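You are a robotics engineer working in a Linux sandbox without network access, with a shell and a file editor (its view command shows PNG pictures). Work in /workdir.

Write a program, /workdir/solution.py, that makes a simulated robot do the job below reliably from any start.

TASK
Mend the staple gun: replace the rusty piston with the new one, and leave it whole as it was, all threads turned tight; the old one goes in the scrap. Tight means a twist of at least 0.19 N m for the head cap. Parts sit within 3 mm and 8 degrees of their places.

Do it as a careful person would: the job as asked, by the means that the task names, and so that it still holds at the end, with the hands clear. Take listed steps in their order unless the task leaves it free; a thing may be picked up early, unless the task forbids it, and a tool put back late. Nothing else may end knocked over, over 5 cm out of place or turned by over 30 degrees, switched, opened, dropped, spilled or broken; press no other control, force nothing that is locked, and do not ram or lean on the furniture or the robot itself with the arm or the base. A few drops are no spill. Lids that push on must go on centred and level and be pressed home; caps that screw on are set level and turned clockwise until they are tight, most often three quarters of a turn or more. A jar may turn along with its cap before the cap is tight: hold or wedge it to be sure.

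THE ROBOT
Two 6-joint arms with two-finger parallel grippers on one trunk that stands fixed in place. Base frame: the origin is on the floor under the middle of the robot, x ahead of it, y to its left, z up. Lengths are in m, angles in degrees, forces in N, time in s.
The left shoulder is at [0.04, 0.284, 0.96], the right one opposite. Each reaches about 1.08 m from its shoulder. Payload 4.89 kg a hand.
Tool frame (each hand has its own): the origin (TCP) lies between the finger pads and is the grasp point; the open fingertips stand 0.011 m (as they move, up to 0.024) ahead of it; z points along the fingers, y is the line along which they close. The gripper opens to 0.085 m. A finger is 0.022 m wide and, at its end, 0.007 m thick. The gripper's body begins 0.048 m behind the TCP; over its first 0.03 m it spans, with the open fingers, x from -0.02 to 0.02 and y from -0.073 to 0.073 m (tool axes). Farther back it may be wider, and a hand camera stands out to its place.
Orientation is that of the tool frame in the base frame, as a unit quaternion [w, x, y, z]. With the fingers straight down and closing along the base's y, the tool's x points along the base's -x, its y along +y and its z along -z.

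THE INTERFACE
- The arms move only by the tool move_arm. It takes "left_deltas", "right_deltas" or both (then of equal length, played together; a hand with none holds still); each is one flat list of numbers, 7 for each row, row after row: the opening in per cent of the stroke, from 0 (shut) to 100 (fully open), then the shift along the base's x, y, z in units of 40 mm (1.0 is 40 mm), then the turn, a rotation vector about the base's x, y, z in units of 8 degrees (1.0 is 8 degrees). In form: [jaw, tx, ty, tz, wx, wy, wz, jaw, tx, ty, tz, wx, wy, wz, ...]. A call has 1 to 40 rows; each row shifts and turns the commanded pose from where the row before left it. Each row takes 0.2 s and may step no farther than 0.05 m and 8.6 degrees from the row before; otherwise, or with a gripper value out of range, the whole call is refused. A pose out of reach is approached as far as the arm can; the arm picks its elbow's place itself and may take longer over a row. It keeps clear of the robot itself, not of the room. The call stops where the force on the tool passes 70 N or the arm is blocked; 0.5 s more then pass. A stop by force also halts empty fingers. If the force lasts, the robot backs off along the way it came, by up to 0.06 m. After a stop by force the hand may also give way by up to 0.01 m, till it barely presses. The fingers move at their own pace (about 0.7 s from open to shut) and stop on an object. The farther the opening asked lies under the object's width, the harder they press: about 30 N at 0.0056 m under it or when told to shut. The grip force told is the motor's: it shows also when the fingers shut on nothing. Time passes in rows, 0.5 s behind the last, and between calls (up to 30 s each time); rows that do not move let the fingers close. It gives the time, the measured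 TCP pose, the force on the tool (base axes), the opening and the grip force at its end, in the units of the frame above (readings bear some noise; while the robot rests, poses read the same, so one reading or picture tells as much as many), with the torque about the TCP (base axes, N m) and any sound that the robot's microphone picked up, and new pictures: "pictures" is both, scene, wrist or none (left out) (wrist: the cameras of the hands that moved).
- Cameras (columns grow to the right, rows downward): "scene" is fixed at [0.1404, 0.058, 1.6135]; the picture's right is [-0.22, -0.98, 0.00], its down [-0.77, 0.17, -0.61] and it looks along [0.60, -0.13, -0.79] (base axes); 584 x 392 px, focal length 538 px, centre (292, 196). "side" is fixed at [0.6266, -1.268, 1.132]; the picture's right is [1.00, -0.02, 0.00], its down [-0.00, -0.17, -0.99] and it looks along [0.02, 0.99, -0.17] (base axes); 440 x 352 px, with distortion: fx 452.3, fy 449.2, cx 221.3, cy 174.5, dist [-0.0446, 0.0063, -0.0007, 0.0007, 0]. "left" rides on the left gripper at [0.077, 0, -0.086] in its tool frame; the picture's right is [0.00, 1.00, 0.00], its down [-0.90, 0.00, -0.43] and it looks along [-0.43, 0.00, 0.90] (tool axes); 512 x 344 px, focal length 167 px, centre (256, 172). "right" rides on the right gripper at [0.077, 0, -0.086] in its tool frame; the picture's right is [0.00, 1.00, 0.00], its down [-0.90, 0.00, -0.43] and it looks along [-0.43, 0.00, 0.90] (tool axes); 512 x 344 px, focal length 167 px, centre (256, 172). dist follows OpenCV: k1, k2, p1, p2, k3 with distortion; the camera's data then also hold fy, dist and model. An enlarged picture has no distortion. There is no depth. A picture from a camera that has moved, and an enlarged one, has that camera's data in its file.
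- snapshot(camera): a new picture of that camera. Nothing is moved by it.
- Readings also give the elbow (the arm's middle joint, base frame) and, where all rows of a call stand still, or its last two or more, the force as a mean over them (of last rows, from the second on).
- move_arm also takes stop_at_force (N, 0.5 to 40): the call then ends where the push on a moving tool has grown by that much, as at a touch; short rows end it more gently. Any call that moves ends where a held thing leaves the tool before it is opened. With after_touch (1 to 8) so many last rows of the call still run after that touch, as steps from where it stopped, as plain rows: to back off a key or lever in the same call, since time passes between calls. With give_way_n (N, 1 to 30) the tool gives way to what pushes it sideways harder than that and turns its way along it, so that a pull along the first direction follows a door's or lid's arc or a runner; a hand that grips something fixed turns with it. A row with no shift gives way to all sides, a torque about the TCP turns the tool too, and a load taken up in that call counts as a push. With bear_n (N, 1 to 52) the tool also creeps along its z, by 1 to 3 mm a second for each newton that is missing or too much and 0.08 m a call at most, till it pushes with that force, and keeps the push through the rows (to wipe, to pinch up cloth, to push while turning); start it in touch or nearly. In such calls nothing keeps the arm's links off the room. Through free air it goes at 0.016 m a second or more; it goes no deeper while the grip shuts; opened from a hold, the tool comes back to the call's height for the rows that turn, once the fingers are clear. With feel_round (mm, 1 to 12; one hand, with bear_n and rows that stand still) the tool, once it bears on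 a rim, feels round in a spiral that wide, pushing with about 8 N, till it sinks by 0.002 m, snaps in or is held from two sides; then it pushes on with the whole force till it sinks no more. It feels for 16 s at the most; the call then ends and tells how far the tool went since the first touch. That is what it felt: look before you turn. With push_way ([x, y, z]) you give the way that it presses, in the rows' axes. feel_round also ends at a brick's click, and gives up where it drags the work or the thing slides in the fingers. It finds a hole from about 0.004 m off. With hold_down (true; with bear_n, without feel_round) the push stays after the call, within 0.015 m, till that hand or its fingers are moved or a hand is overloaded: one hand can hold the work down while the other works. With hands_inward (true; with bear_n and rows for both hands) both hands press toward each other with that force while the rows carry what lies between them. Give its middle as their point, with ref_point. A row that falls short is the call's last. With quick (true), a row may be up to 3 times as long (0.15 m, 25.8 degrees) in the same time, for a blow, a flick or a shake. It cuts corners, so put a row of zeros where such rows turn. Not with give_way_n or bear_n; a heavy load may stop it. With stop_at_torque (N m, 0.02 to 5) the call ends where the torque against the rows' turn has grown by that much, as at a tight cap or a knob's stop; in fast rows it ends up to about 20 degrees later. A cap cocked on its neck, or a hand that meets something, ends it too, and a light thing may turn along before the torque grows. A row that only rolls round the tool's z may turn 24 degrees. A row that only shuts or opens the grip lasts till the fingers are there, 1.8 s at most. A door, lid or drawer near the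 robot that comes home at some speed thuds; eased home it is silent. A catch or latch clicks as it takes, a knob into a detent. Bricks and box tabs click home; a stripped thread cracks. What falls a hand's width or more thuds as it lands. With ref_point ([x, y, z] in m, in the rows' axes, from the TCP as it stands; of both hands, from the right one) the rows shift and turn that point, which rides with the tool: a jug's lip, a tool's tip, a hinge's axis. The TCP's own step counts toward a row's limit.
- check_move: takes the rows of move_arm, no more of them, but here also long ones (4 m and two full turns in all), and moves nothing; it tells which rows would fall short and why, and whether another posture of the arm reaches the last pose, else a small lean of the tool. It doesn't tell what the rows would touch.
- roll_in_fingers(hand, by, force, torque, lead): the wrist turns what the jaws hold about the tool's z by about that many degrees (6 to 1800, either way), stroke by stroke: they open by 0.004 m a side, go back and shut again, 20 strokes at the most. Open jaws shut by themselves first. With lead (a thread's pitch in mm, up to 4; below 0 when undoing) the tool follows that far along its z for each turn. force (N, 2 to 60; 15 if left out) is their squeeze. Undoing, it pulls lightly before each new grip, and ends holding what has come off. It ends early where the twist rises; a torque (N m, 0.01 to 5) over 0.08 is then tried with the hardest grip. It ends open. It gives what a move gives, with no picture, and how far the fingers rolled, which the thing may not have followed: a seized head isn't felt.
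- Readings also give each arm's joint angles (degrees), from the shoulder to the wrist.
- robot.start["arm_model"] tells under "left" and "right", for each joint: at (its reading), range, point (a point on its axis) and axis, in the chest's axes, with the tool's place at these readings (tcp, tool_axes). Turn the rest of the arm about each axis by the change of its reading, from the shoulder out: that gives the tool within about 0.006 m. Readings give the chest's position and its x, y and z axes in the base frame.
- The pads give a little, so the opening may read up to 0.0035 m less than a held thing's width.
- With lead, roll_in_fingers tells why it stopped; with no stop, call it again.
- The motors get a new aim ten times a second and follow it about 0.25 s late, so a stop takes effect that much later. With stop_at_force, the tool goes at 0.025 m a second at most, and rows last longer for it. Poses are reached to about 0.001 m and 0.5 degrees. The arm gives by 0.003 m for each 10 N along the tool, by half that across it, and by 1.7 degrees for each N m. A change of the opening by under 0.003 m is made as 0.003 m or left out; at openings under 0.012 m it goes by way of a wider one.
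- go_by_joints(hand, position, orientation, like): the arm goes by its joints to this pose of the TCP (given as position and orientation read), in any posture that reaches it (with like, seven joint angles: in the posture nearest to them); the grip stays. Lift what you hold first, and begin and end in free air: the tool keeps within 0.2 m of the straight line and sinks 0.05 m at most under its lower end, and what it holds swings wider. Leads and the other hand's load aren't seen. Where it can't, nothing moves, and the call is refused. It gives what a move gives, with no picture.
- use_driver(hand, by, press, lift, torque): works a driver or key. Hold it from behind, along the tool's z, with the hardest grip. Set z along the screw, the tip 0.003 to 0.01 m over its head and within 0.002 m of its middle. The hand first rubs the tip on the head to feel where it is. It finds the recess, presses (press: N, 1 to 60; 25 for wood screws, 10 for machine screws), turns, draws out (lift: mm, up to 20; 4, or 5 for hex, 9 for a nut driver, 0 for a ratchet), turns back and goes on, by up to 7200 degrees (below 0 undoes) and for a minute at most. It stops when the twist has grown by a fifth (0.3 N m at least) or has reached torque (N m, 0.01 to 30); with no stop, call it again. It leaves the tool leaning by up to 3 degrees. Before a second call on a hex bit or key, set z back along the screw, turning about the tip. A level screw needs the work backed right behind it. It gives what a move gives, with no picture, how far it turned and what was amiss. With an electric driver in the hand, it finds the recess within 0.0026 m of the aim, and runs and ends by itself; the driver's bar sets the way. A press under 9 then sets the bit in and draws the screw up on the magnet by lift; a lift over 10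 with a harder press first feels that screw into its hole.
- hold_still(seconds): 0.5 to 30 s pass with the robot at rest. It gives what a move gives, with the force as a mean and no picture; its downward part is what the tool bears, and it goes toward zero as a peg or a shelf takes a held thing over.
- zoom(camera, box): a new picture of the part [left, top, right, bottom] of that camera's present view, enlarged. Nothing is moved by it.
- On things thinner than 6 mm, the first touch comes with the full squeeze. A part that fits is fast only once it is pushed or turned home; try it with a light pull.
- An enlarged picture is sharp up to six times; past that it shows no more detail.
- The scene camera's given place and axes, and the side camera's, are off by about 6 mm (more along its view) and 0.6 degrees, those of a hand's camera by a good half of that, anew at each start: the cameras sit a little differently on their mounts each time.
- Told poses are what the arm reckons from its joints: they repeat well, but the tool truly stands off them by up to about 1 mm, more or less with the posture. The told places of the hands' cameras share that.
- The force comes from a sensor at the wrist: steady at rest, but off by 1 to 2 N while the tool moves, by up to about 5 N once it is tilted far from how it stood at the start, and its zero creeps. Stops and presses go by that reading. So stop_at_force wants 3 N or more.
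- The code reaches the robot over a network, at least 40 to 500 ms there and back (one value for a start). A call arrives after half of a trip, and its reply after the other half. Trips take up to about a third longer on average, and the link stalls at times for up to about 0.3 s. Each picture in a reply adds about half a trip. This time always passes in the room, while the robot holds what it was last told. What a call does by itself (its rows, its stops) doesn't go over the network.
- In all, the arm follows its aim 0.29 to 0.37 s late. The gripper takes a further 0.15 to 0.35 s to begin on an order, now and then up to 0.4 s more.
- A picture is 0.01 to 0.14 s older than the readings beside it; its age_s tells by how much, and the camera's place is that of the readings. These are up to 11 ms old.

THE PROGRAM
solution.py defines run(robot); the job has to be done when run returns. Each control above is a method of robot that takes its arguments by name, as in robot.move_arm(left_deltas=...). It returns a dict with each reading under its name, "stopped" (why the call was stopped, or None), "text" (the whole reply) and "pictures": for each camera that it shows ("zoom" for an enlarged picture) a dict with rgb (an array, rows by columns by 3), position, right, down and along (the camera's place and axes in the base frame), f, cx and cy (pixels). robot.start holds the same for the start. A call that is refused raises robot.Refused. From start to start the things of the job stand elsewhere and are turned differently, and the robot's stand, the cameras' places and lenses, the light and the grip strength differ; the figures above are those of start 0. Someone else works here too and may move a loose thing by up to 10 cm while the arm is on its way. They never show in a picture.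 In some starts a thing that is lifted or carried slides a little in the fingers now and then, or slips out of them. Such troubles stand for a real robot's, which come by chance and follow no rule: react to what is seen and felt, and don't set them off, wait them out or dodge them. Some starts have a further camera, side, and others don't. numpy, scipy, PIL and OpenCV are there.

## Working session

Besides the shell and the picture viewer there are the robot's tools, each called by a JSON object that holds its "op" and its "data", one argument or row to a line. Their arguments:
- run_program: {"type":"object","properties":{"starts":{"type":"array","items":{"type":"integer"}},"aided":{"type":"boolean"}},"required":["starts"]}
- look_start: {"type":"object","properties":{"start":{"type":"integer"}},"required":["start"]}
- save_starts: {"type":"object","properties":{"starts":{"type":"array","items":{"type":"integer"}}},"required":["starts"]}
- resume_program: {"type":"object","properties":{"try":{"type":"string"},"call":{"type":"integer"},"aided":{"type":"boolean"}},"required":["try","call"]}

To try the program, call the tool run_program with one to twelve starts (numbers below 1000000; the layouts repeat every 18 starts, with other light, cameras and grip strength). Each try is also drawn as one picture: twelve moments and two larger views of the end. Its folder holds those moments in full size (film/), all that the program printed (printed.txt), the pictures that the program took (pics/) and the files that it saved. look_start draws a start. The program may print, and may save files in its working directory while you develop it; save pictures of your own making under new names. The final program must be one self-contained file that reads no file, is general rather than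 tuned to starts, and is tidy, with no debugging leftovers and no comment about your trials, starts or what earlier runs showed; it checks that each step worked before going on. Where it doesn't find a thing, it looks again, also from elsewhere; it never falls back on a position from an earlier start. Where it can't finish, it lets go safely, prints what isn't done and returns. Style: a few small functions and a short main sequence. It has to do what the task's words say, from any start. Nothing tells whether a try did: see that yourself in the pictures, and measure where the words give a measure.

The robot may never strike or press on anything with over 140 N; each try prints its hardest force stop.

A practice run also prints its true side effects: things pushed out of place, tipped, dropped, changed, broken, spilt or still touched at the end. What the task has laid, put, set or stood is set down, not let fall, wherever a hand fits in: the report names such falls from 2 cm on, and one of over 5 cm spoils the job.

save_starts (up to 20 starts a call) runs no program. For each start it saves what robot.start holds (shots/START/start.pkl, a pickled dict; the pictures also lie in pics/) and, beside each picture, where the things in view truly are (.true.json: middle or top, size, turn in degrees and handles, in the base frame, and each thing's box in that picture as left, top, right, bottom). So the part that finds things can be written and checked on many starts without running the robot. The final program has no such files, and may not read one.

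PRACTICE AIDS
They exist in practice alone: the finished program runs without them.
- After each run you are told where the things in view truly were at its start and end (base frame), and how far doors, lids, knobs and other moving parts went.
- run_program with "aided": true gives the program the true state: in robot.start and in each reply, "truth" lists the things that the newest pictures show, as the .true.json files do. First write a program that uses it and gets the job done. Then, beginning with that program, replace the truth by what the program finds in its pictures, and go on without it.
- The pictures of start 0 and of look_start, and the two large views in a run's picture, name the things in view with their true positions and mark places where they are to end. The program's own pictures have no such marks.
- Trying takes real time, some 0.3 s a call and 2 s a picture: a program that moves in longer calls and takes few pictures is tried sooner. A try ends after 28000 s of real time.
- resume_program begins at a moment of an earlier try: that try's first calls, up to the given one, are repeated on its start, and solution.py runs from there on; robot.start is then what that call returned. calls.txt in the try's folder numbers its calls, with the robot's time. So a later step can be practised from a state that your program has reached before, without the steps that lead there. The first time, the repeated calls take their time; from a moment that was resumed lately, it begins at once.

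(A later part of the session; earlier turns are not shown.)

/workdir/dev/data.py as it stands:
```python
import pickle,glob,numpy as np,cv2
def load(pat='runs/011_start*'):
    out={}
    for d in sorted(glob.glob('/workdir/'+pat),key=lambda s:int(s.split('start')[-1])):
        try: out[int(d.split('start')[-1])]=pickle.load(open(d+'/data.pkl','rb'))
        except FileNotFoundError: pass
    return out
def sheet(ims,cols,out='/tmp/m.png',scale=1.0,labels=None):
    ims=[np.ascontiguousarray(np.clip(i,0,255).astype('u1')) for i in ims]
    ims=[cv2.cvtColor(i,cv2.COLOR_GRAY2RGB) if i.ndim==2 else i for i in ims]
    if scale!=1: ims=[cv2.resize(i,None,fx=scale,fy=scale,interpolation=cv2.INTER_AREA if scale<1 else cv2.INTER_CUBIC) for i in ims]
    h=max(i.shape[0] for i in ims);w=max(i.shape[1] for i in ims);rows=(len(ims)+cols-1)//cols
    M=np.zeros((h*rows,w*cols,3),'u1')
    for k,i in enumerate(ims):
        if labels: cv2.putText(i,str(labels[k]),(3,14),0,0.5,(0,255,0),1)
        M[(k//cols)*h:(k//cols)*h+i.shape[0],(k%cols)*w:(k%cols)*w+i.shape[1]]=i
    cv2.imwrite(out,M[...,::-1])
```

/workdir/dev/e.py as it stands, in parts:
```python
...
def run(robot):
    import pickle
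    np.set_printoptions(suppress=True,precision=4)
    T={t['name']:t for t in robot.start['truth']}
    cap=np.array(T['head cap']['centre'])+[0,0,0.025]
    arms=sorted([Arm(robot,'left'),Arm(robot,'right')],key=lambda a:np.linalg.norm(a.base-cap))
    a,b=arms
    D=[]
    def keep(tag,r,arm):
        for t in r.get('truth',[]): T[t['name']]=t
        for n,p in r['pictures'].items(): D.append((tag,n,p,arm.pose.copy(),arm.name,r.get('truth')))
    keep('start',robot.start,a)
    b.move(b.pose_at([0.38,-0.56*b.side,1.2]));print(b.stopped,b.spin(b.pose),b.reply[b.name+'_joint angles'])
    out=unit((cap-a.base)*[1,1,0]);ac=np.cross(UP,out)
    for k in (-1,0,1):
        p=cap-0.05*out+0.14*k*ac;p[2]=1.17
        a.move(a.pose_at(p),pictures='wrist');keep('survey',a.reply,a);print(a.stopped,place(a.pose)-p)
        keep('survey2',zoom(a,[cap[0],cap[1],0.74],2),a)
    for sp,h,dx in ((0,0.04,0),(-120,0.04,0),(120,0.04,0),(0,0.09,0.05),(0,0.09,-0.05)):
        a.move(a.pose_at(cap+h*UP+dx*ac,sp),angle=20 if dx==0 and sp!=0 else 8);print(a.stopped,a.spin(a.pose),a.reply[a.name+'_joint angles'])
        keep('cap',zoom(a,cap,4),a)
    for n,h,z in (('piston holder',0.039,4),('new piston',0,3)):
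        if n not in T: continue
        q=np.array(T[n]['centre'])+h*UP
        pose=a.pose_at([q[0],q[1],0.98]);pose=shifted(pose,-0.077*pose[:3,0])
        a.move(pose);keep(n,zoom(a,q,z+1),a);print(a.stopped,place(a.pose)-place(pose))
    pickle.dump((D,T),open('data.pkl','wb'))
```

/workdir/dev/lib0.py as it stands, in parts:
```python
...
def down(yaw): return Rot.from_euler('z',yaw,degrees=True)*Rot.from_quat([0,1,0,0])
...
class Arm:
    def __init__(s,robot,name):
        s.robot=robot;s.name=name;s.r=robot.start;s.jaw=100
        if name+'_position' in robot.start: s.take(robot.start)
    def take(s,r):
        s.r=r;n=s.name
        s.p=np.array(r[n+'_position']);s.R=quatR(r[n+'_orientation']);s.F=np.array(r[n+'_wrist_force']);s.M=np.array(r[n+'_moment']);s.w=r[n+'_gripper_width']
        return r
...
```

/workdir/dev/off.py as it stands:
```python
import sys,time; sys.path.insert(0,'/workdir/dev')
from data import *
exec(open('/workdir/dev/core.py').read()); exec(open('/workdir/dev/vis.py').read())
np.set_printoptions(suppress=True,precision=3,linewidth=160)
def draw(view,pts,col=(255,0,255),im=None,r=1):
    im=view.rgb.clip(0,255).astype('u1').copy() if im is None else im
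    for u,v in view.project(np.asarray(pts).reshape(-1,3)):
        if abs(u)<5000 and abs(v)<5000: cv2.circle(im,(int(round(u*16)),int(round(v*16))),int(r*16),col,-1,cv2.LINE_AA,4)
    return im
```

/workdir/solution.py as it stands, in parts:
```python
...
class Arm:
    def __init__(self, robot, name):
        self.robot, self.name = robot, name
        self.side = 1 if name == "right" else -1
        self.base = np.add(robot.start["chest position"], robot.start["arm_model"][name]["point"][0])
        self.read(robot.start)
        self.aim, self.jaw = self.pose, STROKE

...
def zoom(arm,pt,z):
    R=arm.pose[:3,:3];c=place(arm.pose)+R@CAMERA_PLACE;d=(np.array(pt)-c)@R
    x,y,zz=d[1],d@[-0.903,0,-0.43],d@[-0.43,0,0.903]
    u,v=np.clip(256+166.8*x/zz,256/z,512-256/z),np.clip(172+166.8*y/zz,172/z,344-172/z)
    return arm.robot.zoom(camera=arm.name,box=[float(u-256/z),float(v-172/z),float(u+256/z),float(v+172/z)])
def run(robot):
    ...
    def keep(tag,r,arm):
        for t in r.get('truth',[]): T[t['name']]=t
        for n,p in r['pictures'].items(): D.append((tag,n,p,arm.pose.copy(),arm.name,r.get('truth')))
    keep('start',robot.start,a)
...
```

```bash
cd /workdir; cp dev/core.py dev/core0.py; cp dev/vis.py dev/vis1.py
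cat > dev/core.py <<'E'
"""Mend the staple gun: swap its rusty piston for the new one and close it again.

The arm nearer to the gun calibrates its hand camera on the head cap and measures everything
with it. Things are found by fitting small point models to colour and edge maps. Lengths are in
metres and angles in degrees; a pose is a 4 x 4 matrix in the base frame.
"""
import cv2
import numpy as np
from scipy import ndimage, optimize
from scipy.spatial.transform import Rotation

X, Y, UP = np.eye(3)
TABLE = 0.74
STROKE, FINGERTIP = 0.085, 0.0235
UPPER_ARM, FOREARM, WRIST_OFFSET, WRIST_LINK, TOOL = 0.425, 0.392, 0.134, 0.100, 0.242
NOTHING = np.zeros((0, 4))


class Trouble(Exception):
    """A step did not work."""


# ---------------------------------------------------------------- geometry

def unit(v):
    return v / np.linalg.norm(v, axis=-1, keepdims=True)


def heading(degrees):
    a = np.radians(degrees)
    return np.stack([np.cos(a), np.sin(a), np.zeros_like(a)], -1)


def turn(axis, degrees):
    return Rotation.from_rotvec(np.multiply.outer(degrees, axis), degrees=True).as_matrix()


def frame(origin, axes=np.eye(3)):
    origin, axes = np.asarray(origin, float), np.asarray(axes, float)
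    pose = np.zeros(np.broadcast_shapes(origin.shape[:-1], axes.shape[:-2]) + (4, 4))
    pose[..., :3, :3], pose[..., :3, 3], pose[..., 3, 3] = axes, origin, 1
    return pose


def place(pose):
    return pose[..., :3, 3]


def shifted(pose, shift):
    return frame(place(pose) + shift, pose[..., :3, :3])


def swivelled(pose, degrees):
    """The pose turned about the vertical through its own origin."""
    return frame(place(pose), turn(UP, degrees) @ pose[..., :3, :3])


def apart(a, b):
    return np.linalg.norm(place(a) - place(b), axis=-1)


def carry(poses, points):
    return points @ np.swapaxes(poses[..., :3, :3], -1, -2) + place(poses)[..., None, :]


def lattice(*ticks):
    return np.stack(np.meshgrid(*ticks, indexing="ij"), -1).reshape(-1, len(ticks)).astype(float)


def ticks(half, step):
    return np.arange(-round(half / step), round(half / step) + 1) * step if half else [0.0]


def square(half, step):
    return lattice(ticks(half, step), ticks(half, step), 0)


def circle(radius, z, count=12):
    return radius * heading(np.arange(count) * 360 / count) + z * UP


DOWNWARD = turn(X, 180)
ALL_ROUND = np.arange(0, 360, 15)


# ---------------------------------------------------------------- an arm

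class Arm:
    """One arm. A pose's spin is the angle of the last joint, which cannot pass 175 degrees."""

    def __init__(self, robot, name):
        self.robot, self.name = robot, name
        self.side = 1 if name == "right" else -1
        self.base = np.add(robot.start["chest position"], robot.start["arm_model"][name]["point"][0])
        self.read(robot.start)
        self.aim, self.jaw, self.load = self.pose, STROKE, NOTHING

    def read(self, reply):
        w, x, y, z = reply[self.name + "_orientation"]
        self.pose = frame(reply[self.name + "_position"], Rotation.from_quat([x, y, z, w]).as_matrix())
        self.width, self.twist = reply[self.name + "_gripper_width"], reply[self.name + "_moment"][2]
        self.reply = reply

    def wrist(self, point, along):
        """The wrist's centre, the normal of the arm's plane and the direction of the wrist's link."""
        centre = point - TOOL * along - self.base
        radius = np.maximum(np.hypot(centre[..., 0], centre[..., 1]), WRIST_OFFSET)
        swing = np.arctan2(centre[..., 1], centre[..., 0]) - self.side * np.arcsin(WRIST_OFFSET / radius)
        across = heading(np.degrees(swing) + 90)
        return centre + self.base, across, unit(np.cross(along, across))

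    def pose_at(self, point, spin=0.0, along=-UP):
        point, along = np.broadcast_arrays(np.asarray(point, float), along)
        link = self.wrist(point, along)[2]
        a = np.radians(spin)[..., None]
        x = -link * np.cos(a) - np.cross(along, link) * np.sin(a)
        return frame(point, np.stack([x, np.cross(along, x), np.broadcast_to(along, x.shape)], -1))

    def spin(self, pose):
        link = self.wrist(place(pose), pose[..., :3, 2])[2]
        return np.degrees(np.arctan2((link * pose[..., :3, 1]).sum(-1), -(link * pose[..., :3, 0]).sum(-1)))

    def line(self, start, end, step=0.04, angle=8.0):
        """Poses on a straight way, with the spin kept inside its range."""
        spins = self.spin(start), self.spin(end)
        lean = np.degrees(np.arccos(np.clip(start[:3, 2] @ end[:3, 2], -1, 1)))
        count = 1 + int(max(apart(start, end) / step, (lean + abs(spins[1] - spins[0])) / angle))
        while True:
            weights = np.linspace([1, 0], [0, 1], count + 1)
            poses = self.pose_at(weights @ [place(start), place(end)], weights @ spins,
                                 unit(weights @ [start[:3, 2], end[:3, 2]]))
            if np.linalg.norm(turns_between(poses), axis=1).max() <= angle:
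                return poses[1:]
            count += 1

    def follow(self, poses, **options):
        """Go through the poses; False if the call was stopped on the way."""
        for first in range(0, len(poses), 40):
            path = np.concatenate([[self.aim], poses[first:first + 40]])
            rows = np.c_[np.full(len(path) - 1, 100 * self.jaw / STROKE), np.diff(place(path), axis=0) / 0.04,
                         turns_between(path) / 8]
            self.read(self.robot.move_arm(**{self.name + "_deltas": rows.ravel().tolist()}, **options))
            self.aim = self.pose if self.reply["stopped"] else path[-1]
            if self.reply["stopped"]:
                return False
        return True

    def glide(self, *poses, step=0.04, angle=8.0):
        """Go through free air, and trim off what the arm's aim has drifted."""
        corners = [self.aim, *poses]
        if not self.follow(np.concatenate([self.line(a, b, step, angle) for a, b in zip(corners, poses)])):
            raise Trouble(f"the {self.name} arm was stopped: {self.reply['stopped']}")
        if apart(self.aim, self.pose) > 0.002:
            self.aim = self.pose
            self.follow(self.line(self.aim, poses[-1]))
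        if apart(self.pose, poses[-1]) > 0.005:
            self.aim = self.pose
            raise Trouble(f"the {self.name} arm fell short")
        self.aim = shifted(self.aim, 0.4 * (place(self.pose) - place(self.aim)))

    def touches(self, pose, step=0.0015, force=4.0):
        """Feel the way to the pose; True if something was met first."""
        return not self.follow(self.line(self.aim, pose, step), stop_at_force=force)

    def set_jaw(self, opening):
        self.jaw = opening
        self.follow(np.array([self.aim] * 2))


def turns_between(poses):
    axes = poses[:, :3, :3]
    return Rotation.from_matrix(axes[1:] @ axes[:-1].transpose(0, 2, 1)).as_rotvec(degrees=True)


# ---------------------------------------------------------------- keeping clear

# Boxes, as lowest and highest corner, round each thing in its own frame.
SOLIDS = {
    "gun": [((-0.04, -0.044, 0), (0.187, 0.044, 0.012)), ((-0.028, -0.028, 0), (0.215, 0.028, 0.135)),
            ((-0.022, -0.022, 0), (0.022, 0.022, 0.144))],
    "leaflet": [((-0.215, 0.507 * z - 0.07, z), (0.215, 0.13, z + 0.034)) for z in np.arange(8) * 0.034],
    "tray": [((x - dx, y - dy, 0), (x + dx, y + dy, 0.03)) for x, y, dx, dy in
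             ((-0.074, 0, 0.004, 0.06), (0.074, 0, 0.004, 0.06), (0, -0.059, 0.075, 0.004), (0, 0.059, 0.075, 0.004))],
    "holder": [((-0.029, -0.029, 0), (0.029, 0.029, 0.078))],
    "cap": [((-0.026, -0.026, 0), (0.026, 0.026, 0.05))],
    "valve": [((-0.017, -0.017, -0.016), (0.017, 0.017, 0.02))],
    "new piston": [((-0.014, -0.014, -0.02), (0.014, 0.014, 0.004)), ((-0.004, -0.004, 0), (0.004, 0.004, 0.078))],
}
SOLIDS["rusty piston"] = SOLIDS["new piston"]
HAND = np.array([[0, 0, -0.068, 0.02], [0, 0, -0.11, 0.04], [0, 0, -0.15, 0.042], [0, 0, -0.19, 0.045],
                 [0, 0, -TOOL, 0.06], [0.081, 0, -0.1, 0.025], [0.05, 0, -0.11, 0.025], [-0.044, 0, -0.1, 0.025]])


def hand_balls(opening):
    """Rows of x, y, z and radius that cover the hand in its own frame."""
    tip = np.interp(opening, [0.03, 0.051, STROKE], [FINGERTIP, 0.021, 0.011])
    behind = np.array([0, 0.012, 0.024, 0.035, 0.045, 0.058, 0.07, 0.085, 0.1])
    outer = np.interp(behind, [0, 0.015, 0.035, 0.045, 0.085], np.r_[opening / 2 + [0.007, 0.013, 0.016, 0.03], 0.07])
    fingers = np.c_[np.interp(behind, [0.035, 0.08], [0.011, 0.02]), outer, tip - behind, 0 * behind]
    return np.concatenate([HAND, *(fingers * signs for signs in lattice([-1, 0, 1], [-1, 1], 1, 1))])


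def gaps(points, things):
    """Distances of the points from the nearest of the things."""
    least = np.full(points.shape[:-1], np.inf)
    for name, pose in things.items():
        local = (points - place(pose)) @ pose[:3, :3]
        for low, high in SOLIDS[name]:
            beyond = local - np.clip(local, low, high)
            least = np.minimum(least, np.einsum("...i,...i", beyond, beyond))
    return np.sqrt(least)


def room(arm, poses, things, opening, load=NOTHING):
    """How much room the arm has at each pose: to the things, the table and the ends of its reach."""
    balls = np.r_[hand_balls(opening), load]
    centre, across, link = arm.wrist(place(poses), poses[..., :3, 2])
    knuckle = centre - WRIST_LINK * link
    forearm = knuckle - arm.side * WRIST_OFFSET * across
    points = np.concatenate([carry(poses, balls[:, :3]), np.stack([knuckle, (knuckle + forearm) / 2, forearm], -2)], -2)
    radii = np.r_[balls[:, 3], [0.06] * 3]
    over_table = np.where(radii > 0, points[..., 2] - TABLE, np.inf)
    free = (np.minimum(gaps(points, things), over_table) - radii).min(-1)
    reach = np.linalg.norm(forearm - arm.base, axis=-1)
    return np.min([free, UPPER_ARM + FOREARM - 0.01 - reach, reach - 0.15, (172 - abs(arm.spin(poses))) / 200], 0)


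def headroom(arm, poses, things, opening):
    """The room at each pose and on the way straight down to it."""
    return np.min([room(arm, shifted(poses, height * UP), things, opening) for height in (0, 0.03, 0.06, 0.1)], 0)


def travel(arm, goal, things):
    """Rise, cross as low as is clear, and come straight down to the goal."""
    rises = lattice(*[np.r_[0:0.12:0.015, 0.12:0.42:0.04]] * 2)
    for lift, drop in rises[np.argsort(rises.sum(1), kind="stable")]:
        ends = np.array([shifted(arm.aim, lift * UP), shifted(goal, drop * UP)])
        if room(arm, ends, things, arm.jaw, arm.load).min() > 0.01:
            if room(arm, arm.line(*ends, step=0.015), things, arm.jaw, arm.load).min() > 0.01:
                return arm.glide(*ends, goal)
    raise Trouble(f"there is no clear way for the {arm.name} arm")
E
cat > dev/vis.py <<'E'


# ---------------------------------------------------------------- seeing

# Ranges of log red/green, log green/blue and log brightness, all against the table's.
COLOURS = {
    "table": ((-0.03, 0.03), (-0.03, 0.03), (-0.3, 0.35)),
    "grey": ((-0.22, -0.14), (-0.17, -0.1), (-0.7, 9)),
    "paper": ((-0.17, -0.1), (-0.09, -0.02), (0.3, 9)),
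    "yellow": ((-0.15, 0.12), (0.45, 9), (-0.3, 9)),
    "wood": ((0.08, 0.2), (0.18, 0.35), (0.0, 9)),
    "green": ((-9, -0.36), (-0.08, 0.1), (-1.0, 9)),
    "blue": ((-9, -0.3), (-9, -0.28), (-1.2, 9)),
    "red": ((0.4, 9), (-0.1, 0.25), (-1.2, 9)),
    "rust": ((0.3, 0.7), (0.3, 0.7), (-1.6, 0.6)),
    "dark": ((-9, 9), (-9, 9), (-9, -0.6)),
}
USUAL_TINT = (0.19, 0.11)
CAMERA = frame([0.077, 0, -0.086], np.array([[0, 1, 0], [-0.903, 0, -0.43], [-0.43, 0, 0.903]]).T)
FOCAL, HALF_PICTURE = 166.8, np.array([256, 172])


class View:
    """A picture, its camera, and maps of how well each pixel fits a colour or an edge."""

    def __init__(self, picture, mount=np.zeros(6), tint=USUAL_TINT):
        self.focal, self.centre = picture["f"], np.array([picture["cx"], picture["cy"]])
        self.told = frame(picture["position"], np.stack([picture[k] for k in ("right", "down", "along")], 1))
        self.log = np.log(cv2.GaussianBlur(picture["rgb"].astype(np.float32), (0, 0), 0.8) + 8)
        self.adjust(mount, tint)

    def adjust(self, mount, tint):
        self.camera = self.told @ mounting(mount)
        chroma = self.log[..., :2] - self.log[..., 1:] - np.float32(tint)
        on_table = self.log[..., 1][np.linalg.norm(chroma, axis=2) < 0.04]
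        self.light = self.log[..., 1] - np.float32(np.median(on_table) if on_table.size > 2000 else 4.7)
        self.colour, self.maps = np.dstack([chroma, self.light]), {}

    def map(self, kind):
        if kind not in self.maps:
            if kind == "edge":
                slopes = [ndimage.gaussian_filter(self.log, (1.5, 1.5, 0), order) for order in ((1, 0, 0), (0, 1, 0))]
                slope = np.hypot(*slopes).mean(2)
                self.maps[kind] = slope / (slope + 0.02)
            elif kind == "ridge":
                self.maps[kind] = np.tanh(3 * (self.light - cv2.GaussianBlur(self.light, (0, 0), 6)))
            else:
                miss = self.colour - np.clip(self.colour, *np.float32(COLOURS[kind]).T)
                self.maps[kind] = np.exp(-((miss / np.float32([0.05, 0.05, 0.12])) ** 2).sum(2) / 2)
        return self.maps[kind]

    def project(self, points):
        local = (points - place(self.camera)) @ self.camera[:3, :3]
        return self.centre - 0.5 + self.focal * local[..., :2] / np.maximum(local[..., 2:], 1e-3)

    def sample(self, image, points):
        """The image's values where the points appear; zero outside the picture."""
        pixels = self.project(points).reshape(-1, 2).astype(np.float32)
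        padded = np.pad(pixels, ((0, -len(pixels) % 2048), (0, 0))).reshape(-1, 2048, 2)
        values = cv2.remap(image, padded, None, cv2.INTER_LINEAR).reshape(-1, *image.shape[2:])
        return values[:len(pixels)].reshape(points.shape[:-1] + image.shape[2:])


def mounting(mount):
    return frame(mount[:3], Rotation.from_rotvec(mount[3:]).as_matrix())


def match(views, shape, poses):
    """How well a shape, a list of (map, weight, points), fits the views at each of the poses."""
    total = 0.0
    for kind, weight, points in shape:
        points = carry(poses, points)
        total = total + weight * np.mean([view.sample(view.map(kind), points).mean(-1) for view in views], 0)
    return total


def refine(views, shape, pose, spans, steps, axes=np.eye(3)):
    """The best-fitting pose within the spans of shift and turn about the axes, and its score."""
    steps = np.where(spans, steps, 0.0)
    moves = lattice(*map(ticks, spans, steps))
    for _ in range(12):
        turns = Rotation.from_rotvec(moves[:, 3:] @ axes.T, degrees=True).as_matrix()
        tries = frame(place(pose) + moves[:, :3] @ axes.T, turns @ pose[:3, :3])
        scores = match(views, shape, tries)
        pose, steps = tries[scores.argmax()], steps * 0.7
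        moves = lattice(*map(ticks, steps, steps))
    return pose, scores.max()


def candidates(views, shape, centre, half, step, headings=(0.0,)):
    """Poses of the shape on the level round the centre, with their scores, best first."""
    spots = shifted(centre, square(half, step))
    spots = spots[np.argsort(-match(views, shape[:1], spots))[:600]]
    tries = swivelled(spots[:, None], np.array(headings)).reshape(-1, 4, 4)
    scores, swing = match(views, shape, tries), headings[-1] / len(headings)
    found = []
    while len(found) < 4 and len(tries):
        best = tries[scores.argmax()]
        found.append(refine(views, shape, best, [step, step, 0, 0, 0, swing], [step / 2] * 5 + [swing / 2]))
        others = apart(tries, best) > max(0.02, 4 * step)
        tries, scores = tries[others], scores[others]
    return sorted(found, key=lambda pair: -pair[1])


def outline(half_x, half_y, z, middle=0.0, count=7):
    along = np.linspace(-0.85, 0.85, count)
    return np.r_[lattice(along, [-1, 1], 0), lattice([-1, 1], along, 0)] * [half_x, half_y, 0] + [middle, 0, z]


def arc(radius, *heights, count=13):
    """The side of a round thing that faces along its x axis."""
    return np.concatenate([radius * heading(np.linspace(-70, 70, count)) + z * UP for z in heights])


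def sheet_points(across, up):
    """Points of the leaflet's leaning face; its origin lies on the table under the face's middle."""
    return lattice(across, up) @ np.array([[1, 0, 0], [0, 0.452, 0.892]]) - [0, 0.067, 0]


# The gun's origin lies on the table under its head, with x along the handle. The origins of the
# cap and valve lie on their top faces, a piston's in its disc, and their z axes point down.
GUN = [("green", 0.6, np.r_[circle(0.018, 0.08, 6), circle(0.018, 0.11, 6)]),
       ("green", -0.6, circle(0.06, 0.1)),
       ("grey", 0.25, circle(0.015, 0.192, 6)),
       ("grey", 0.25, lattice(np.linspace(0.05, 0.15, 5), [-0.012, 0.012], 0.115)),
       ("grey", 0.3, outline(0.109, 0.039, 0.008, 0.0735)),
       ("grey", -0.3, outline(0.119, 0.049, 0.004, 0.0735))]
TRAY = [("yellow", 0.3, outline(0.05, 0.035, 0.006, count=3)),
        ("yellow", 0.7, outline(0.071, 0.056, 0.027)),
        ("yellow", -0.7, outline(0.08, 0.065, 0.03))]
HOLDER = [("wood", 0.4, circle(0.016, 0.078, 8)),
          ("wood", 0.4, outline(0.025, 0.025, 0.078, count=4)),
          ("wood", -0.5, outline(0.032, 0.032, 0.078, count=4)),
          ("dark", 0.3, circle(0.002, 0.078, 4))]
HOLE = [("dark", 0.5, circle(0.005, 0.078, 24)),
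        ("wood", 0.2, circle(0.008, 0.078, 24)),
        ("edge", 0.3, circle(0.0065, 0.078, 48))]
LEAFLET = [("paper", 0.3, sheet_points(np.linspace(-0.04, 0.04, 5), np.linspace(0.11, 0.19, 5))),
           ("paper", 0.4, sheet_points(np.linspace(-0.2, 0.2, 15), [0.007, 0.025])),
           ("paper", -0.4, sheet_points(np.linspace(-0.2, 0.2, 15), [-0.009])),
           ("paper", 0.3, sheet_points([-0.203, 0.203], np.linspace(0.02, 0.28, 8))),
           ("paper", -0.3, sheet_points([-0.22, 0.22], np.linspace(0.02, 0.28, 8)))]
CAP = [("edge", 0.6, circle(0.020, 0.0, 60)), ("edge", 0.4, circle(0.02454, 0.0021, 60))]
PISTON = [("blue", 0.6, arc(0.0135, -0.0006, 0.0006)),
          ("ridge", 0.3, lattice(0.003, 0, np.linspace(0.012, 0.074, 16))),
          ("grey", 0.1, arc(0.007, -0.01, -0.016, count=3))]
E
```

```text
(no output)
```

```bash
cd /workdir; sed -i 's/im=view.rgb.clip(0,255)/im=(np.exp(view.log)-8).clip(0,255)/' dev/off.py; cat > /tmp/v6.py <<'E'
exec(open('/workdir/dev/off.py').read())
A=load();M=pickle.load(open('/workdir/dev/mounts.pkl','rb'));TI=pickle.load(open('/workdir/dev/tints.pkl','rb'))
ims=[];lab=[]
for s,(D,T) in A.items():
    cap=np.array(T['head cap']['centre']);g=np.r_[cap[:2],0.74]
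    vs=[View(d[2],M[s],TI[s]) for d in D if d[0]=='survey']
    P=(g-square(0.4,0.004)).reshape(201,201,3)
    C=np.array([v.sample(v.colour,P) for v in vs]);I=np.array([v.sample(np.exp(v.log),P) for v in vs])
    ims.append(np.median(I,0));lab.append(s)
    c=np.median(C,0)
    ims.append(128+1200*c[...,0]);lab.append('a')
    ims.append(128+200*c[...,2]);lab.append('l')
sheet(ims,6,labels=lab)
E
python3 /tmp/v6.py
```

```text
(no output)
```

View /tmp/m.png

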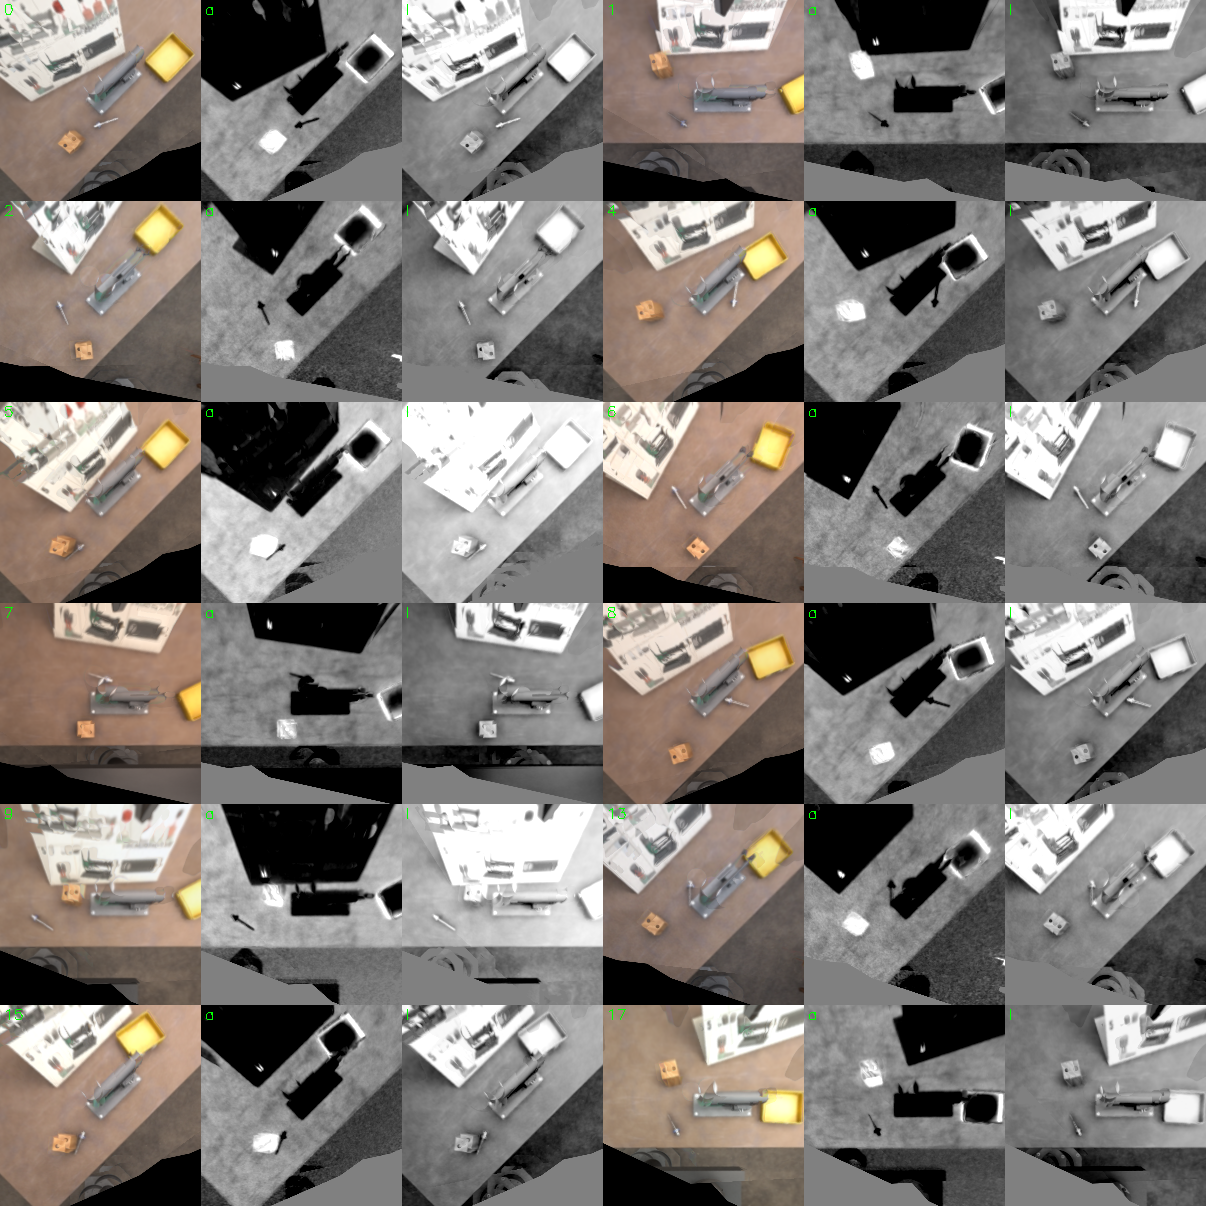

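```bash
cd /workdir; sed -i 's/"table": ((-0.03, 0.03), (-0.03, 0.03), (-0.3, 0.35))/"table": ((-0.005, 0.04), (-0.03, 0.03), (-0.1, 0.3))/' dev/vis.py
cat > dev/job.py <<'E'


# ---------------------------------------------------------------- the parts

Part = namedtuple("Part", "shape least_score width opening squeeze balls")
PISTON_BALLS = np.array([[0, 0, 0, 0.014], *([0, 0, z, 0.004] for z in (0.02, 0.035, 0.05, 0.063, 0.075))])
PARTS = {
    "cap": Part(CAP, 0.55, 0.0515, 0.07, 0.034, np.c_[circle(0.016, 0.04, 6), [0.012] * 6]),
    "valve": Part(None, 0.6, 0.0335, 0.051, 0.026, np.c_[circle(0.01, 0.013, 6), [0.008] * 6]),
    "new piston": Part(PISTON, 0.7, 0.014, 0.03, 0.0, PISTON_BALLS),
    "rusty piston": Part(None, 0.7, 0.014, 0.03, 0.0, PISTON_BALLS),
    "holder": Part(HOLDER, 0.7, 0.056, STROKE, 0.045, NOTHING),
}
# Heights of the parts' origins over the table, in the whole gun.
SEATS = {"cap": 0.192, "valve": 0.170, "new piston": 0.144, "rusty piston": 0.144}
LYING = frame(0.0139 * UP, turn(Y, 97) @ turn(UP, 180))
FLIP = frame([0, 0, 0], turn(UP, 180))


def grip_on(lean, tips):
    """The tool's pose in a part's frame: leaning from its axis, with the fingertips so far along it."""
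    axes = turn(Y, -lean)
    return frame([-0.008 * np.sin(np.radians(lean)), 0, tips] - FINGERTIP * axes[:, 2], axes)


def stem_grips(leans, short_of):
    return np.array([grip_on(lean, short_of - 0.011 * np.sin(np.radians(lean))) for lean in leans])


def either_way(poses):
    return np.concatenate([poses, poses @ FLIP])


# ---------------------------------------------------------------- the bench

class Bench:
    """The robot, what it knows of its hand camera, and where the things are."""

    def __init__(self, robot):
        self.robot, self.arms = robot, [Arm(robot, "left"), Arm(robot, "right")]
        self.arm, self.mount, self.tint = self.arms[0], np.zeros(6), USUAL_TINT
        self.things, self.overview, self.grip = {}, [], None

    def without(self, name):
        return {other: pose for other, pose in self.things.items() if other != name}

    def on_gun(self, name):
        """Where the part sits in the whole gun."""
        return self.things["gun"] @ frame(SEATS[name] * UP, DOWNWARD)

    def look(self, point, half):
        """An enlarged picture from the hand camera, of what lies within half of the point."""
        local = carry(np.linalg.inv(self.arm.pose @ CAMERA @ mounting(self.mount)), point[None])[0]
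        box = HALF_PICTURE * np.clip(FOCAL * half / local[2] / HALF_PICTURE[1], 1 / 6, 1)
        middle = np.clip(HALF_PICTURE + FOCAL * local[:2] / local[2], box, 2 * HALF_PICTURE - box)
        reply = self.robot.zoom(camera=self.arm.name, box=np.r_[middle - box, middle + box].tolist())
        return View(reply["pictures"]["zoom"], self.mount, self.tint)


def roomiest(arm, poses, rooms, costs=0.0):
    """The index of the pose with enough room and the least cost."""
    if rooms.max() < 0.003:
        raise Trouble(f"the {arm.name} arm has no room")
    costs = costs + 2e-5 * abs(arm.spin(poses) - arm.spin(arm.aim))
    return np.where(rooms < 0.003, -np.inf, np.minimum(rooms, 0.03) - costs).argmax()


def park(arm, things):
    travel(arm, arm.pose_at(arm.base + [0.32, -0.14 * arm.side, 0.24]), things)


def find_gun(bench):
    """Find the gun roughly, and give the work to the nearer arm."""
    pictures = bench.robot.start["pictures"]
    for sideways in (0.0, 0.2, -0.1):
        if sideways:
            for arm in bench.arms:
                arm.glide(arm.pose_at(arm.base + [0.45, -sideways * arm.side, 0.24]))
            pictures = {name: bench.robot.snapshot(camera=name)["pictures"][name] for name in ("scene", "left", "right")}
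        views = [View(pictures[name]) for name in ("scene", "left", "right")]
        gun, score = candidates(views, GUN, frame([0.65, 0, TABLE]), 0.7, 0.008, ALL_ROUND)[0]
        if score > 0.65:
            bench.things["gun"] = gun
            bench.arm, other = sorted(bench.arms, key=lambda arm: np.linalg.norm(arm.base - place(gun)))
            return park(other, bench.things)
    raise Trouble("the staple gun is not to be seen")


def overview(bench, centre):
    """Wide and enlarged pictures of the table round the centre, from three places high above it."""
    arm, wide, near = bench.arm, [], []
    outward = unit((centre - arm.base) * [1, 1, 0])
    middle = arm.base + np.clip((centre - arm.base) @ outward - 0.05, 0.35, 0.7) * outward
    for sideways in (-0.14, 0.0, 0.14):
        travel(arm, arm.pose_at(np.r_[middle[:2], TABLE + 0.43] + sideways * np.cross(UP, outward)), bench.things)
        wide.append(bench.look(centre, 1.0))
        near.append(bench.look(centre, 0.24))
    return wide, near


def calibrate(bench):
    """Find the camera's true mounting and the gun's axis from views of the cap and a touch on it."""
    arm, cap, views, seen = bench.arm, bench.on_gun("cap"), [], []
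    across = np.cross(UP, unit((place(cap) - arm.base) * [1, 1, 0]))
    for sideways, height, spin in ((0.05, 0.09, 0), (-0.05, 0.09, 0), (0, 0.045, -120), (0, 0.045, 120), (0, 0.045, 0)):
        arm.glide(arm.pose_at(place(cap) + sideways * across + height * UP, spin))
        view = bench.look(place(cap), 0.04)
        found, score = refine([view], CAP, cap, [0.016, 0.016, 0.008, 0, 0, 0], [0.001, 0.001, 0.004, 0, 0, 0])
        if score > PARTS["cap"].least_score:
            views.append(view.told), seen.append(np.linalg.inv(view.told) @ found)
    if len(views) < 4:
        raise Trouble("the head cap is not to be seen")
    centre = place(np.array(views) @ seen).mean(0)
    top = height_by_touch(bench, np.r_[centre[:2], place(cap)[2]])

    def misses(x):
        errors = place(np.array(views) @ mounting(x[:6]) @ seen) - np.r_[x[6:], top]
        return np.r_[errors.ravel() / 0.00015, x[:3] / 0.004, x[3:6] / 0.007]

    fit = optimize.least_squares(misses, np.r_[np.zeros(6), centre[:2]], x_scale=0.001).x
    bench.mount = fit[:6]
    bench.things["gun"] = frame(np.r_[fit[6:], top - SEATS["cap"]], bench.things["gun"][:3, :3])
    bench.things["cap"] = bench.on_gun("cap")


def height_by_touch(bench, point):
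    """The height of a top face near the point, felt with the shut fingers."""
    arm = bench.arm
    above = arm.pose_at(point + (FINGERTIP + 0.02) * UP)
    travel(arm, above, bench.things)
    arm.set_jaw(0.0)
    arm.glide(shifted(above, -0.013 * UP))
    if not arm.touches(shifted(above, -0.027 * UP), step=0.0006):
        raise Trouble("the fingers met nothing")
    height = place(arm.pose)[2] - FINGERTIP
    arm.glide(above)
    arm.set_jaw(STROKE)
    return height


def survey(bench):
    """Learn the table's colour, the camera's mounting and the places of all things."""
    things = bench.things
    wide, near = overview(bench, place(things["gun"]))
    colours = np.concatenate([view.sample(view.log, place(things["gun"]) + square(0.18, 0.01)) for view in wide])
    tints = colours[:, :2] - colours[:, 1:]
    bench.tint = np.median(tints[np.argsort(tints[:, 0])][int(0.55 * len(tints)):int(0.85 * len(tints))], 0)
    for view in wide:
        view.adjust(bench.mount, bench.tint)
    things["gun"] = candidates(wide, GUN, things["gun"], 0.05, 0.005, ALL_ROUND)[0][0]
    calibrate(bench)
    for view in wide + near:
        view.adjust(bench.mount, bench.tint)
    bench.overview, gun = wide, things["gun"]
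    things["gun"] = refine(wide, GUN, gun, [0, 0, 0, 0, 0, 6], [0, 0, 0, 0, 0, 1])[0]
    for name, shape, step in (("leaflet", LEAFLET, 0.02), ("tray", TRAY, 0.01), ("holder", HOLDER, 0.005)):
        pose, score = candidates(wide, shape, gun, 0.6, step, ALL_ROUND)[0]
        note(name, pose, score)
        if score > 0.4:
            things[name] = pose
    things["new piston"], score = candidates(near, PISTON, gun @ LYING, 0.4, 0.002, np.arange(0, 360, 6))[0]
    note("new piston", things["new piston"], score)


def look_down_on(bench, point):
    arm = bench.arm
    poses = frame(np.r_[point[:2], TABLE] + lattice(0, 0, [0.24, 0.28, 0.32, 0.36]), DOWNWARD)
    poses = swivelled(poses[:, None], ALL_ROUND).reshape(-1, 4, 4) @ frame(-place(CAMERA)[0] * X)
    rooms = room(arm, poses, bench.things, arm.jaw, arm.load)
    travel(arm, poses[roomiest(arm, poses, rooms, 0.1 * place(poses)[:, 2])], bench.things)
    return bench.look(point, 0.11)


def locate(bench, name):
    part, guess = PARTS[name], bench.things[name]
    view = look_down_on(bench, place(guess))
    pose, score = candidates([view], part.shape, guess, 0.14, 0.002, np.arange(0, 360, 6))[0]
    note(name, pose, score, view)
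    if score < part.least_score:
        raise Trouble(f"the {name} is not to be seen")
    bench.things[name] = pose
    return pose


def plan(bench, arms, name, sources, targets, grips, costs=0.0):
    """The arm, source pose, grip and target pose that leave the most room at both ends."""
    things, opening, plans = bench.without(name), PARTS[name].opening, []
    for arm in arms:
        for grip in grips:
            ends = [(poses @ grip, headroom(arm, poses @ grip, things, opening)) for poses in (sources, targets)]
            if min(rooms.max() for _, rooms in ends) >= 0.003:
                picks = [roomiest(arm, *ends[0]), roomiest(arm, *ends[1], costs)]
                least = min(0.03, *(rooms[pick] for (_, rooms), pick in zip(ends, picks)))
                lean = max(1 + poses[pick][2, 2] for (poses, _), pick in zip(ends, picks))
                merit = least - 0.03 * lean - 0.02 * (arm is not bench.arm)
                plans.append((merit, arm, sources[picks[0]], grip, targets[picks[1]]))
    if not plans:
        return None
    return max(plans, key=lambda entry: entry[0])[1:]


def close_on(bench, arm, name, tool):
    part = PARTS[name]
    if arm.touches(tool, step=0.004, force=6):
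        raise Trouble(f"the fingers met something beside the {name}")
    arm.set_jaw(part.squeeze)
    if not 0.001 < arm.width < part.width + 0.003:
        raise Trouble(f"the fingers did not close on the {name}")


def hold(bench, arm, name, grip):
    bench.things.pop(name, None)
    bench.grip, balls = grip, PARTS[name].balls
    arm.load = np.c_[carry(np.linalg.inv(grip), balls[:, :3]), balls[:, 3]]


def take(bench, arm, name, source, grip):
    arm.set_jaw(PARTS[name].opening)
    travel(arm, shifted(source @ grip, 0.035 * UP), bench.things)
    if arm is bench.arm:
        note("pre " + name, source, 0, bench.look(place(source), 0.06 if "piston" in name else 0.04))
    close_on(bench, arm, name, source @ grip)
    hold(bench, arm, name, grip)


def let_go(bench, arm, name):
    bench.things[name] = arm.pose @ np.linalg.inv(bench.grip)
    arm.set_jaw(PARTS[name].opening)
    arm.load = NOTHING
    arm.glide(shifted(arm.aim, 0.04 * UP))


def set_down(bench, arm, name, target):
    tool = target @ bench.grip
    travel(arm, shifted(tool, 0.015 * UP), bench.things)
    if not arm.touches(shifted(tool, -0.006 * UP), step=0.001):
        raise Trouble(f"the {name} met nothing to stand on")
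    note("down " + name, arm.pose @ np.linalg.inv(bench.grip), place(arm.pose)[2] - place(tool)[2])
    let_go(bench, arm, name)


def bare_spots(bench, radius):
    """Places on the table near the gun with nothing round them, and how little each is liked."""
    gun = bench.things["gun"]
    spots = place(gun) + square(0.3, 0.02)
    round_them = spots[:, None] + np.r_[circle(radius, 0), circle(radius / 2, 0)]
    bare = np.max([view.sample(view.map("table"), round_them) for view in bench.overview], 0).min(1) > 0.6
    free = gaps(spots, bench.things)
    keep = bare & (free > radius)
    return spots[keep], (0.1 * apart(frame(spots), gun) - 0.3 * np.minimum(free, radius + 0.05))[keep]


def lower_into(bench, name, tool, height, offsets):
    """Lower the held part from the height to its seat, trying the offsets in turn where it is blocked."""
    arm = bench.arm
    for offset in offsets:
        arm.glide(shifted(tool, offset + height * UP))
        arm.touches(shifted(tool, offset - 0.005 * UP))
        height = place(arm.pose)[2] - place(tool)[2]
        note("insert " + name, arm.pose, height)
        if height < 0.004:
            return
        height += 0.004
        arm.glide(shifted(tool, offset + height * UP))
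    raise Trouble(f"the {name} does not go in")


def search_pattern(step):
    return np.r_[[[0, 0, 0]], circle(step, 0, 6), circle(2 * step, 0, 12)]


# ---------------------------------------------------------------- the steps

def lay_piston_clear(bench):
    """Move the new piston to where there is room to take it by its stem."""
    arm, piston = bench.arm, bench.things["new piston"]
    spots, costs = bare_spots(bench, 0.07)
    best = np.argsort(costs)[:25]
    targets = frame(spots[best, None], turn(UP, ALL_ROUND)).reshape(-1, 4, 4) @ frame(-0.03 * X) @ LYING
    later = headroom(arm, targets @ stem_grips([45], -0.0055)[0], bench.without("new piston"), 0.03)
    grips = either_way(np.r_[stem_grips([68, 83], -0.0055), [grip_on(lean, z) for lean in (68, 83, 98) for z in (0.022, 0.04)]])
    chosen = plan(bench, [arm], "new piston", piston[None], targets, grips, np.repeat(costs[best], len(ALL_ROUND)) - np.minimum(later, 0.04))
    if not chosen:
        raise Trouble("there is no room to take the new piston")
    _, source, grip, target = chosen
    take(bench, arm, "new piston", source, grip)
    set_down(bench, arm, "new piston", target)


def stand_new_piston(bench):
    arm = bench.arm
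    for _ in range(3):
        holder = locate(bench, "holder")
        piston = locate(bench, "new piston")
        standing = swivelled(holder @ frame(0.082 * UP, DOWNWARD), ALL_ROUND)
        chosen = plan(bench, [arm], "new piston", piston[None], standing, stem_grips(range(30, 66, 5), -0.0055))
        if chosen:
            break
        lay_piston_clear(bench)
    _, source, grip, target = chosen
    take(bench, arm, "new piston", source, grip)
    travel(arm, shifted(target @ grip, 0.094 * UP), bench.things)
    note("held leaning", arm.pose @ np.linalg.inv(grip), 0, bench.look(place(target) + 0.045 * UP, 0.06))
    lower_into(bench, "new piston", target @ grip, 0.082, search_pattern(0.004))
    let_go(bench, arm, "new piston")


def stroke(arm, point, degrees, lead=0.0015, **options):
    """Turn the tool about its axis by the degrees, following the thread."""
    start = arm.spin(arm.aim)
    end = arm.pose_at(point - lead * degrees / 360 * UP, start + degrees)
    return arm.follow(arm.line(arm.aim, end, angle=options.pop("angle", 20)), **options)


def take_cap_off(bench):
    arm, part, grip = bench.arm, PARTS["cap"], frame(0.016 * UP)
    point = place(bench.on_gun("cap") @ grip)
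    arm.set_jaw(part.opening)
    travel(arm, arm.pose_at(point + 0.045 * UP, 150), bench.things)
    close_on(bench, arm, "cap", arm.pose_at(point, 150))
    for _ in range(8):
        if not stroke(arm, point, -300):
            raise Trouble("the cap does not turn")
        point = point + 0.00125 * UP
        if not arm.touches(shifted(arm.aim, 0.005 * UP), step=0.0005, force=5):
            break
        arm.set_jaw(part.opening)
        arm.glide(arm.pose_at(point, 150), angle=20)
        arm.set_jaw(part.squeeze)
    else:
        raise Trouble("the cap does not come off")
    hold(bench, arm, "cap", grip)
    bench.things["valve"] = bench.on_gun("valve")
    set_aside(bench, "cap", 0.05)


def set_aside(bench, name, height):
    arm = bench.arm
    spots, costs = bare_spots(bench, 0.05)
    best = np.argsort(costs)[:40]
    targets = frame(spots[best, None] + height * UP, turn(UP, ALL_ROUND) @ DOWNWARD).reshape(-1, 4, 4)
    tools = targets @ bench.grip
    rooms = headroom(arm, tools, bench.things, STROKE)
    set_down(bench, arm, name, targets[roomiest(arm, tools, rooms, np.repeat(costs[best], len(ALL_ROUND)))])


def take_from_above(bench, name, grip):
    arm, poses = bench.arm, swivelled(bench.things[name], ALL_ROUND)
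    rooms = headroom(arm, poses @ grip, bench.without(name), PARTS[name].opening)
    take(bench, arm, name, poses[roomiest(arm, poses @ grip, rooms, 5e-5 * abs(arm.spin(poses @ grip)))], grip)


def take_valve_out(bench):
    take_from_above(bench, "valve", grip_on(0, 0.018))
    bench.things["rusty piston"] = bench.on_gun("rusty piston")
    set_aside(bench, "valve", 0.02)


def scrap_rusty_piston(bench):
    name, tray = "rusty piston", bench.things["tray"]
    middles = tray @ frame(0.004 * UP + lattice([-0.012, 0, 0.012], 0, 0)[:, None], turn(UP, ALL_ROUND)).reshape(-1, 4, 4)
    targets = middles @ frame(-0.029 * X) @ LYING
    grips = either_way(stem_grips(range(20, 66, 7), -0.0085))
    chosen = plan(bench, bench.arms, name, swivelled(bench.things[name], ALL_ROUND), targets, grips)
    if not chosen:
        raise Trouble("neither arm can lay the rusty piston in the scrap")
    arm, source, grip, target = chosen
    if arm is not bench.arm:
        park(bench.arm, bench.things)
    take(bench, arm, name, source, grip)
    set_down(bench, arm, name, target)
    if arm is not bench.arm:
        park(arm, bench.things)


def fit_part(bench, name, grip, height, entry):
    arm = bench.arm
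    take_from_above(bench, name, grip)
    tools = swivelled(bench.on_gun(name), np.array([0, 180])) @ grip
    tool = tools[abs(arm.spin(tools)).argmin()]
    travel(arm, shifted(tool, height * UP), bench.things)
    note("held " + name, arm.pose @ np.linalg.inv(grip), 0, bench.look(place(arm.pose @ np.linalg.inv(grip)) - 0.03 * UP * ("piston" in name), 0.04))
    lower_into(bench, name, tool, entry, search_pattern(0.0012))
    let_go(bench, arm, name)


def screw_cap_on(bench):
    arm, part, grip = bench.arm, PARTS["cap"], frame(0.016 * UP)
    take_from_above(bench, "cap", grip)
    point = place(bench.on_gun("cap") @ grip)
    travel(arm, arm.pose_at(point + 0.06 * UP, -150), bench.things)
    note("held cap", arm.pose @ np.linalg.inv(grip), 0, bench.look(place(arm.pose @ np.linalg.inv(grip)), 0.04))
    arm.touches(arm.pose_at(point, -150))
    note("cap rests", arm.pose, place(arm.pose)[2] - point[2])
    for _ in range(8):
        stroke(arm, place(arm.aim), 300, angle=10, bear_n=5, stop_at_torque=0.1)
        note("stroke", arm.pose, place(arm.pose)[2] - point[2])
        if arm.reply["stopped"]:
            break
        arm.set_jaw(part.opening)
        arm.aim = arm.pose
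        arm.glide(arm.pose_at(np.r_[point[:2], place(arm.pose)[2]], -150), angle=20)
        arm.set_jaw(part.squeeze)
    for _ in range(20):
        if abs(arm.twist) > 0.28:
            break
        stroke(arm, place(arm.aim), 3)
    hold(bench, arm, "cap", grip)
    let_go(bench, arm, "cap")


def run(robot):
    bench = Bench(robot)
    try:
        find_gun(bench)
        survey(bench)
        stand_new_piston(bench)
        take_cap_off(bench)
        take_valve_out(bench)
        scrap_rusty_piston(bench)
        fit_part(bench, "new piston", grip_on(0, -0.008), 0.1, 0.05)
        fit_part(bench, "valve", grip_on(0, 0.018), 0.03, 0.02)
        screw_cap_on(bench)
        park(bench.arm, bench.things)
    except Trouble as trouble:
        print("Not done:", trouble)
E
cat > dev/dbg.py <<'E'


# ---- development wrapper
import pickle, time, traceback
_notes = []
_state = {"n": 0, "truth": {}}
_log = open("log.txt", "w")
np.set_printoptions(suppress=True, precision=4, linewidth=200)


def note(tag, pose, score=0, view=None):
    print(f"#{_state['n']} {tag} {place(pose)} {score:.4f}", file=_log, flush=True)
    if view is not None:
        _notes.append(dict(tag=tag, pose=pose, picture=_state["picture"], tool=_state["bench"].arm.pose, mount=_state["bench"].mount,
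                           tint=_state["bench"].tint, things=dict(_state["bench"].things), truth=dict(_state["truth"]), n=_state["n"]))


class Proxy:
    def __init__(self, robot):
        self._robot, self.start, self.Refused = robot, robot.start, robot.Refused

    def __getattr__(self, name):
        def call(**k):
            r = getattr(self._robot, name)(**k)
            _state["n"] += 1
            if "zoom" in r.get("pictures", {}):
                _state["picture"] = r["pictures"]["zoom"]
            for t in r.get("truth", []) or []:
                old = _state["truth"].get(t["name"])
                _state["truth"][t["name"]] = t
                if old != {**t, "box": (old or {}).get("box")} and "centre" in t and (not old or old["centre"] != t["centre"]):
                    print("     truth", t["name"], t["centre"], t["yaw"], t["tilt"], file=_log)
            if name == "move_arm":
                a = "left" if "left_deltas" in k else "right"
                extra = [l for l in r["text"].split("\n") if not l.startswith(("left", "right", "time", "chest"))]
                rows = k[a + "_deltas"]
                print(f"  {_state['n']} t{r['time']:.0f} {a[0]} n{len(rows) // 7} j{rows[0]:.0f}", *(f"{x}={v}" for x, v in k.items() if "deltas" not in x),
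                      np.array(r[a + "_position"]), "F", np.array(r[a + "_wrist_force"]), "Mz", r[a + "_moment"][2], "w", r[a + "_gripper_width"],
                      "g", r[a + "_grasp_force"], *extra, file=_log, flush=True)
            return r
        return call


_run, _init = run, Bench.__init__


def _keep(self, robot):
    _init(self, robot)
    _state["bench"] = self


Bench.__init__ = _keep


def run(robot):
    t = time.process_time()
    try:
        _run(Proxy(robot))
    except Exception:
        print(traceback.format_exc()[-900:])
    print("calls", _state["n"], "cpu %.0f" % (time.process_time() - t))
    pickle.dump(_notes, open("notes.pkl", "wb"))
E
sed -i 's/^import cv2$/from collections import namedtuple\n\nimport cv2/' dev/core.py
cat dev/core.py dev/vis.py dev/job.py dev/dbg.py > solution.py; python3 -c "
import ast;ast.parse(open('solution.py').read())"
```

```text
(no output)
```

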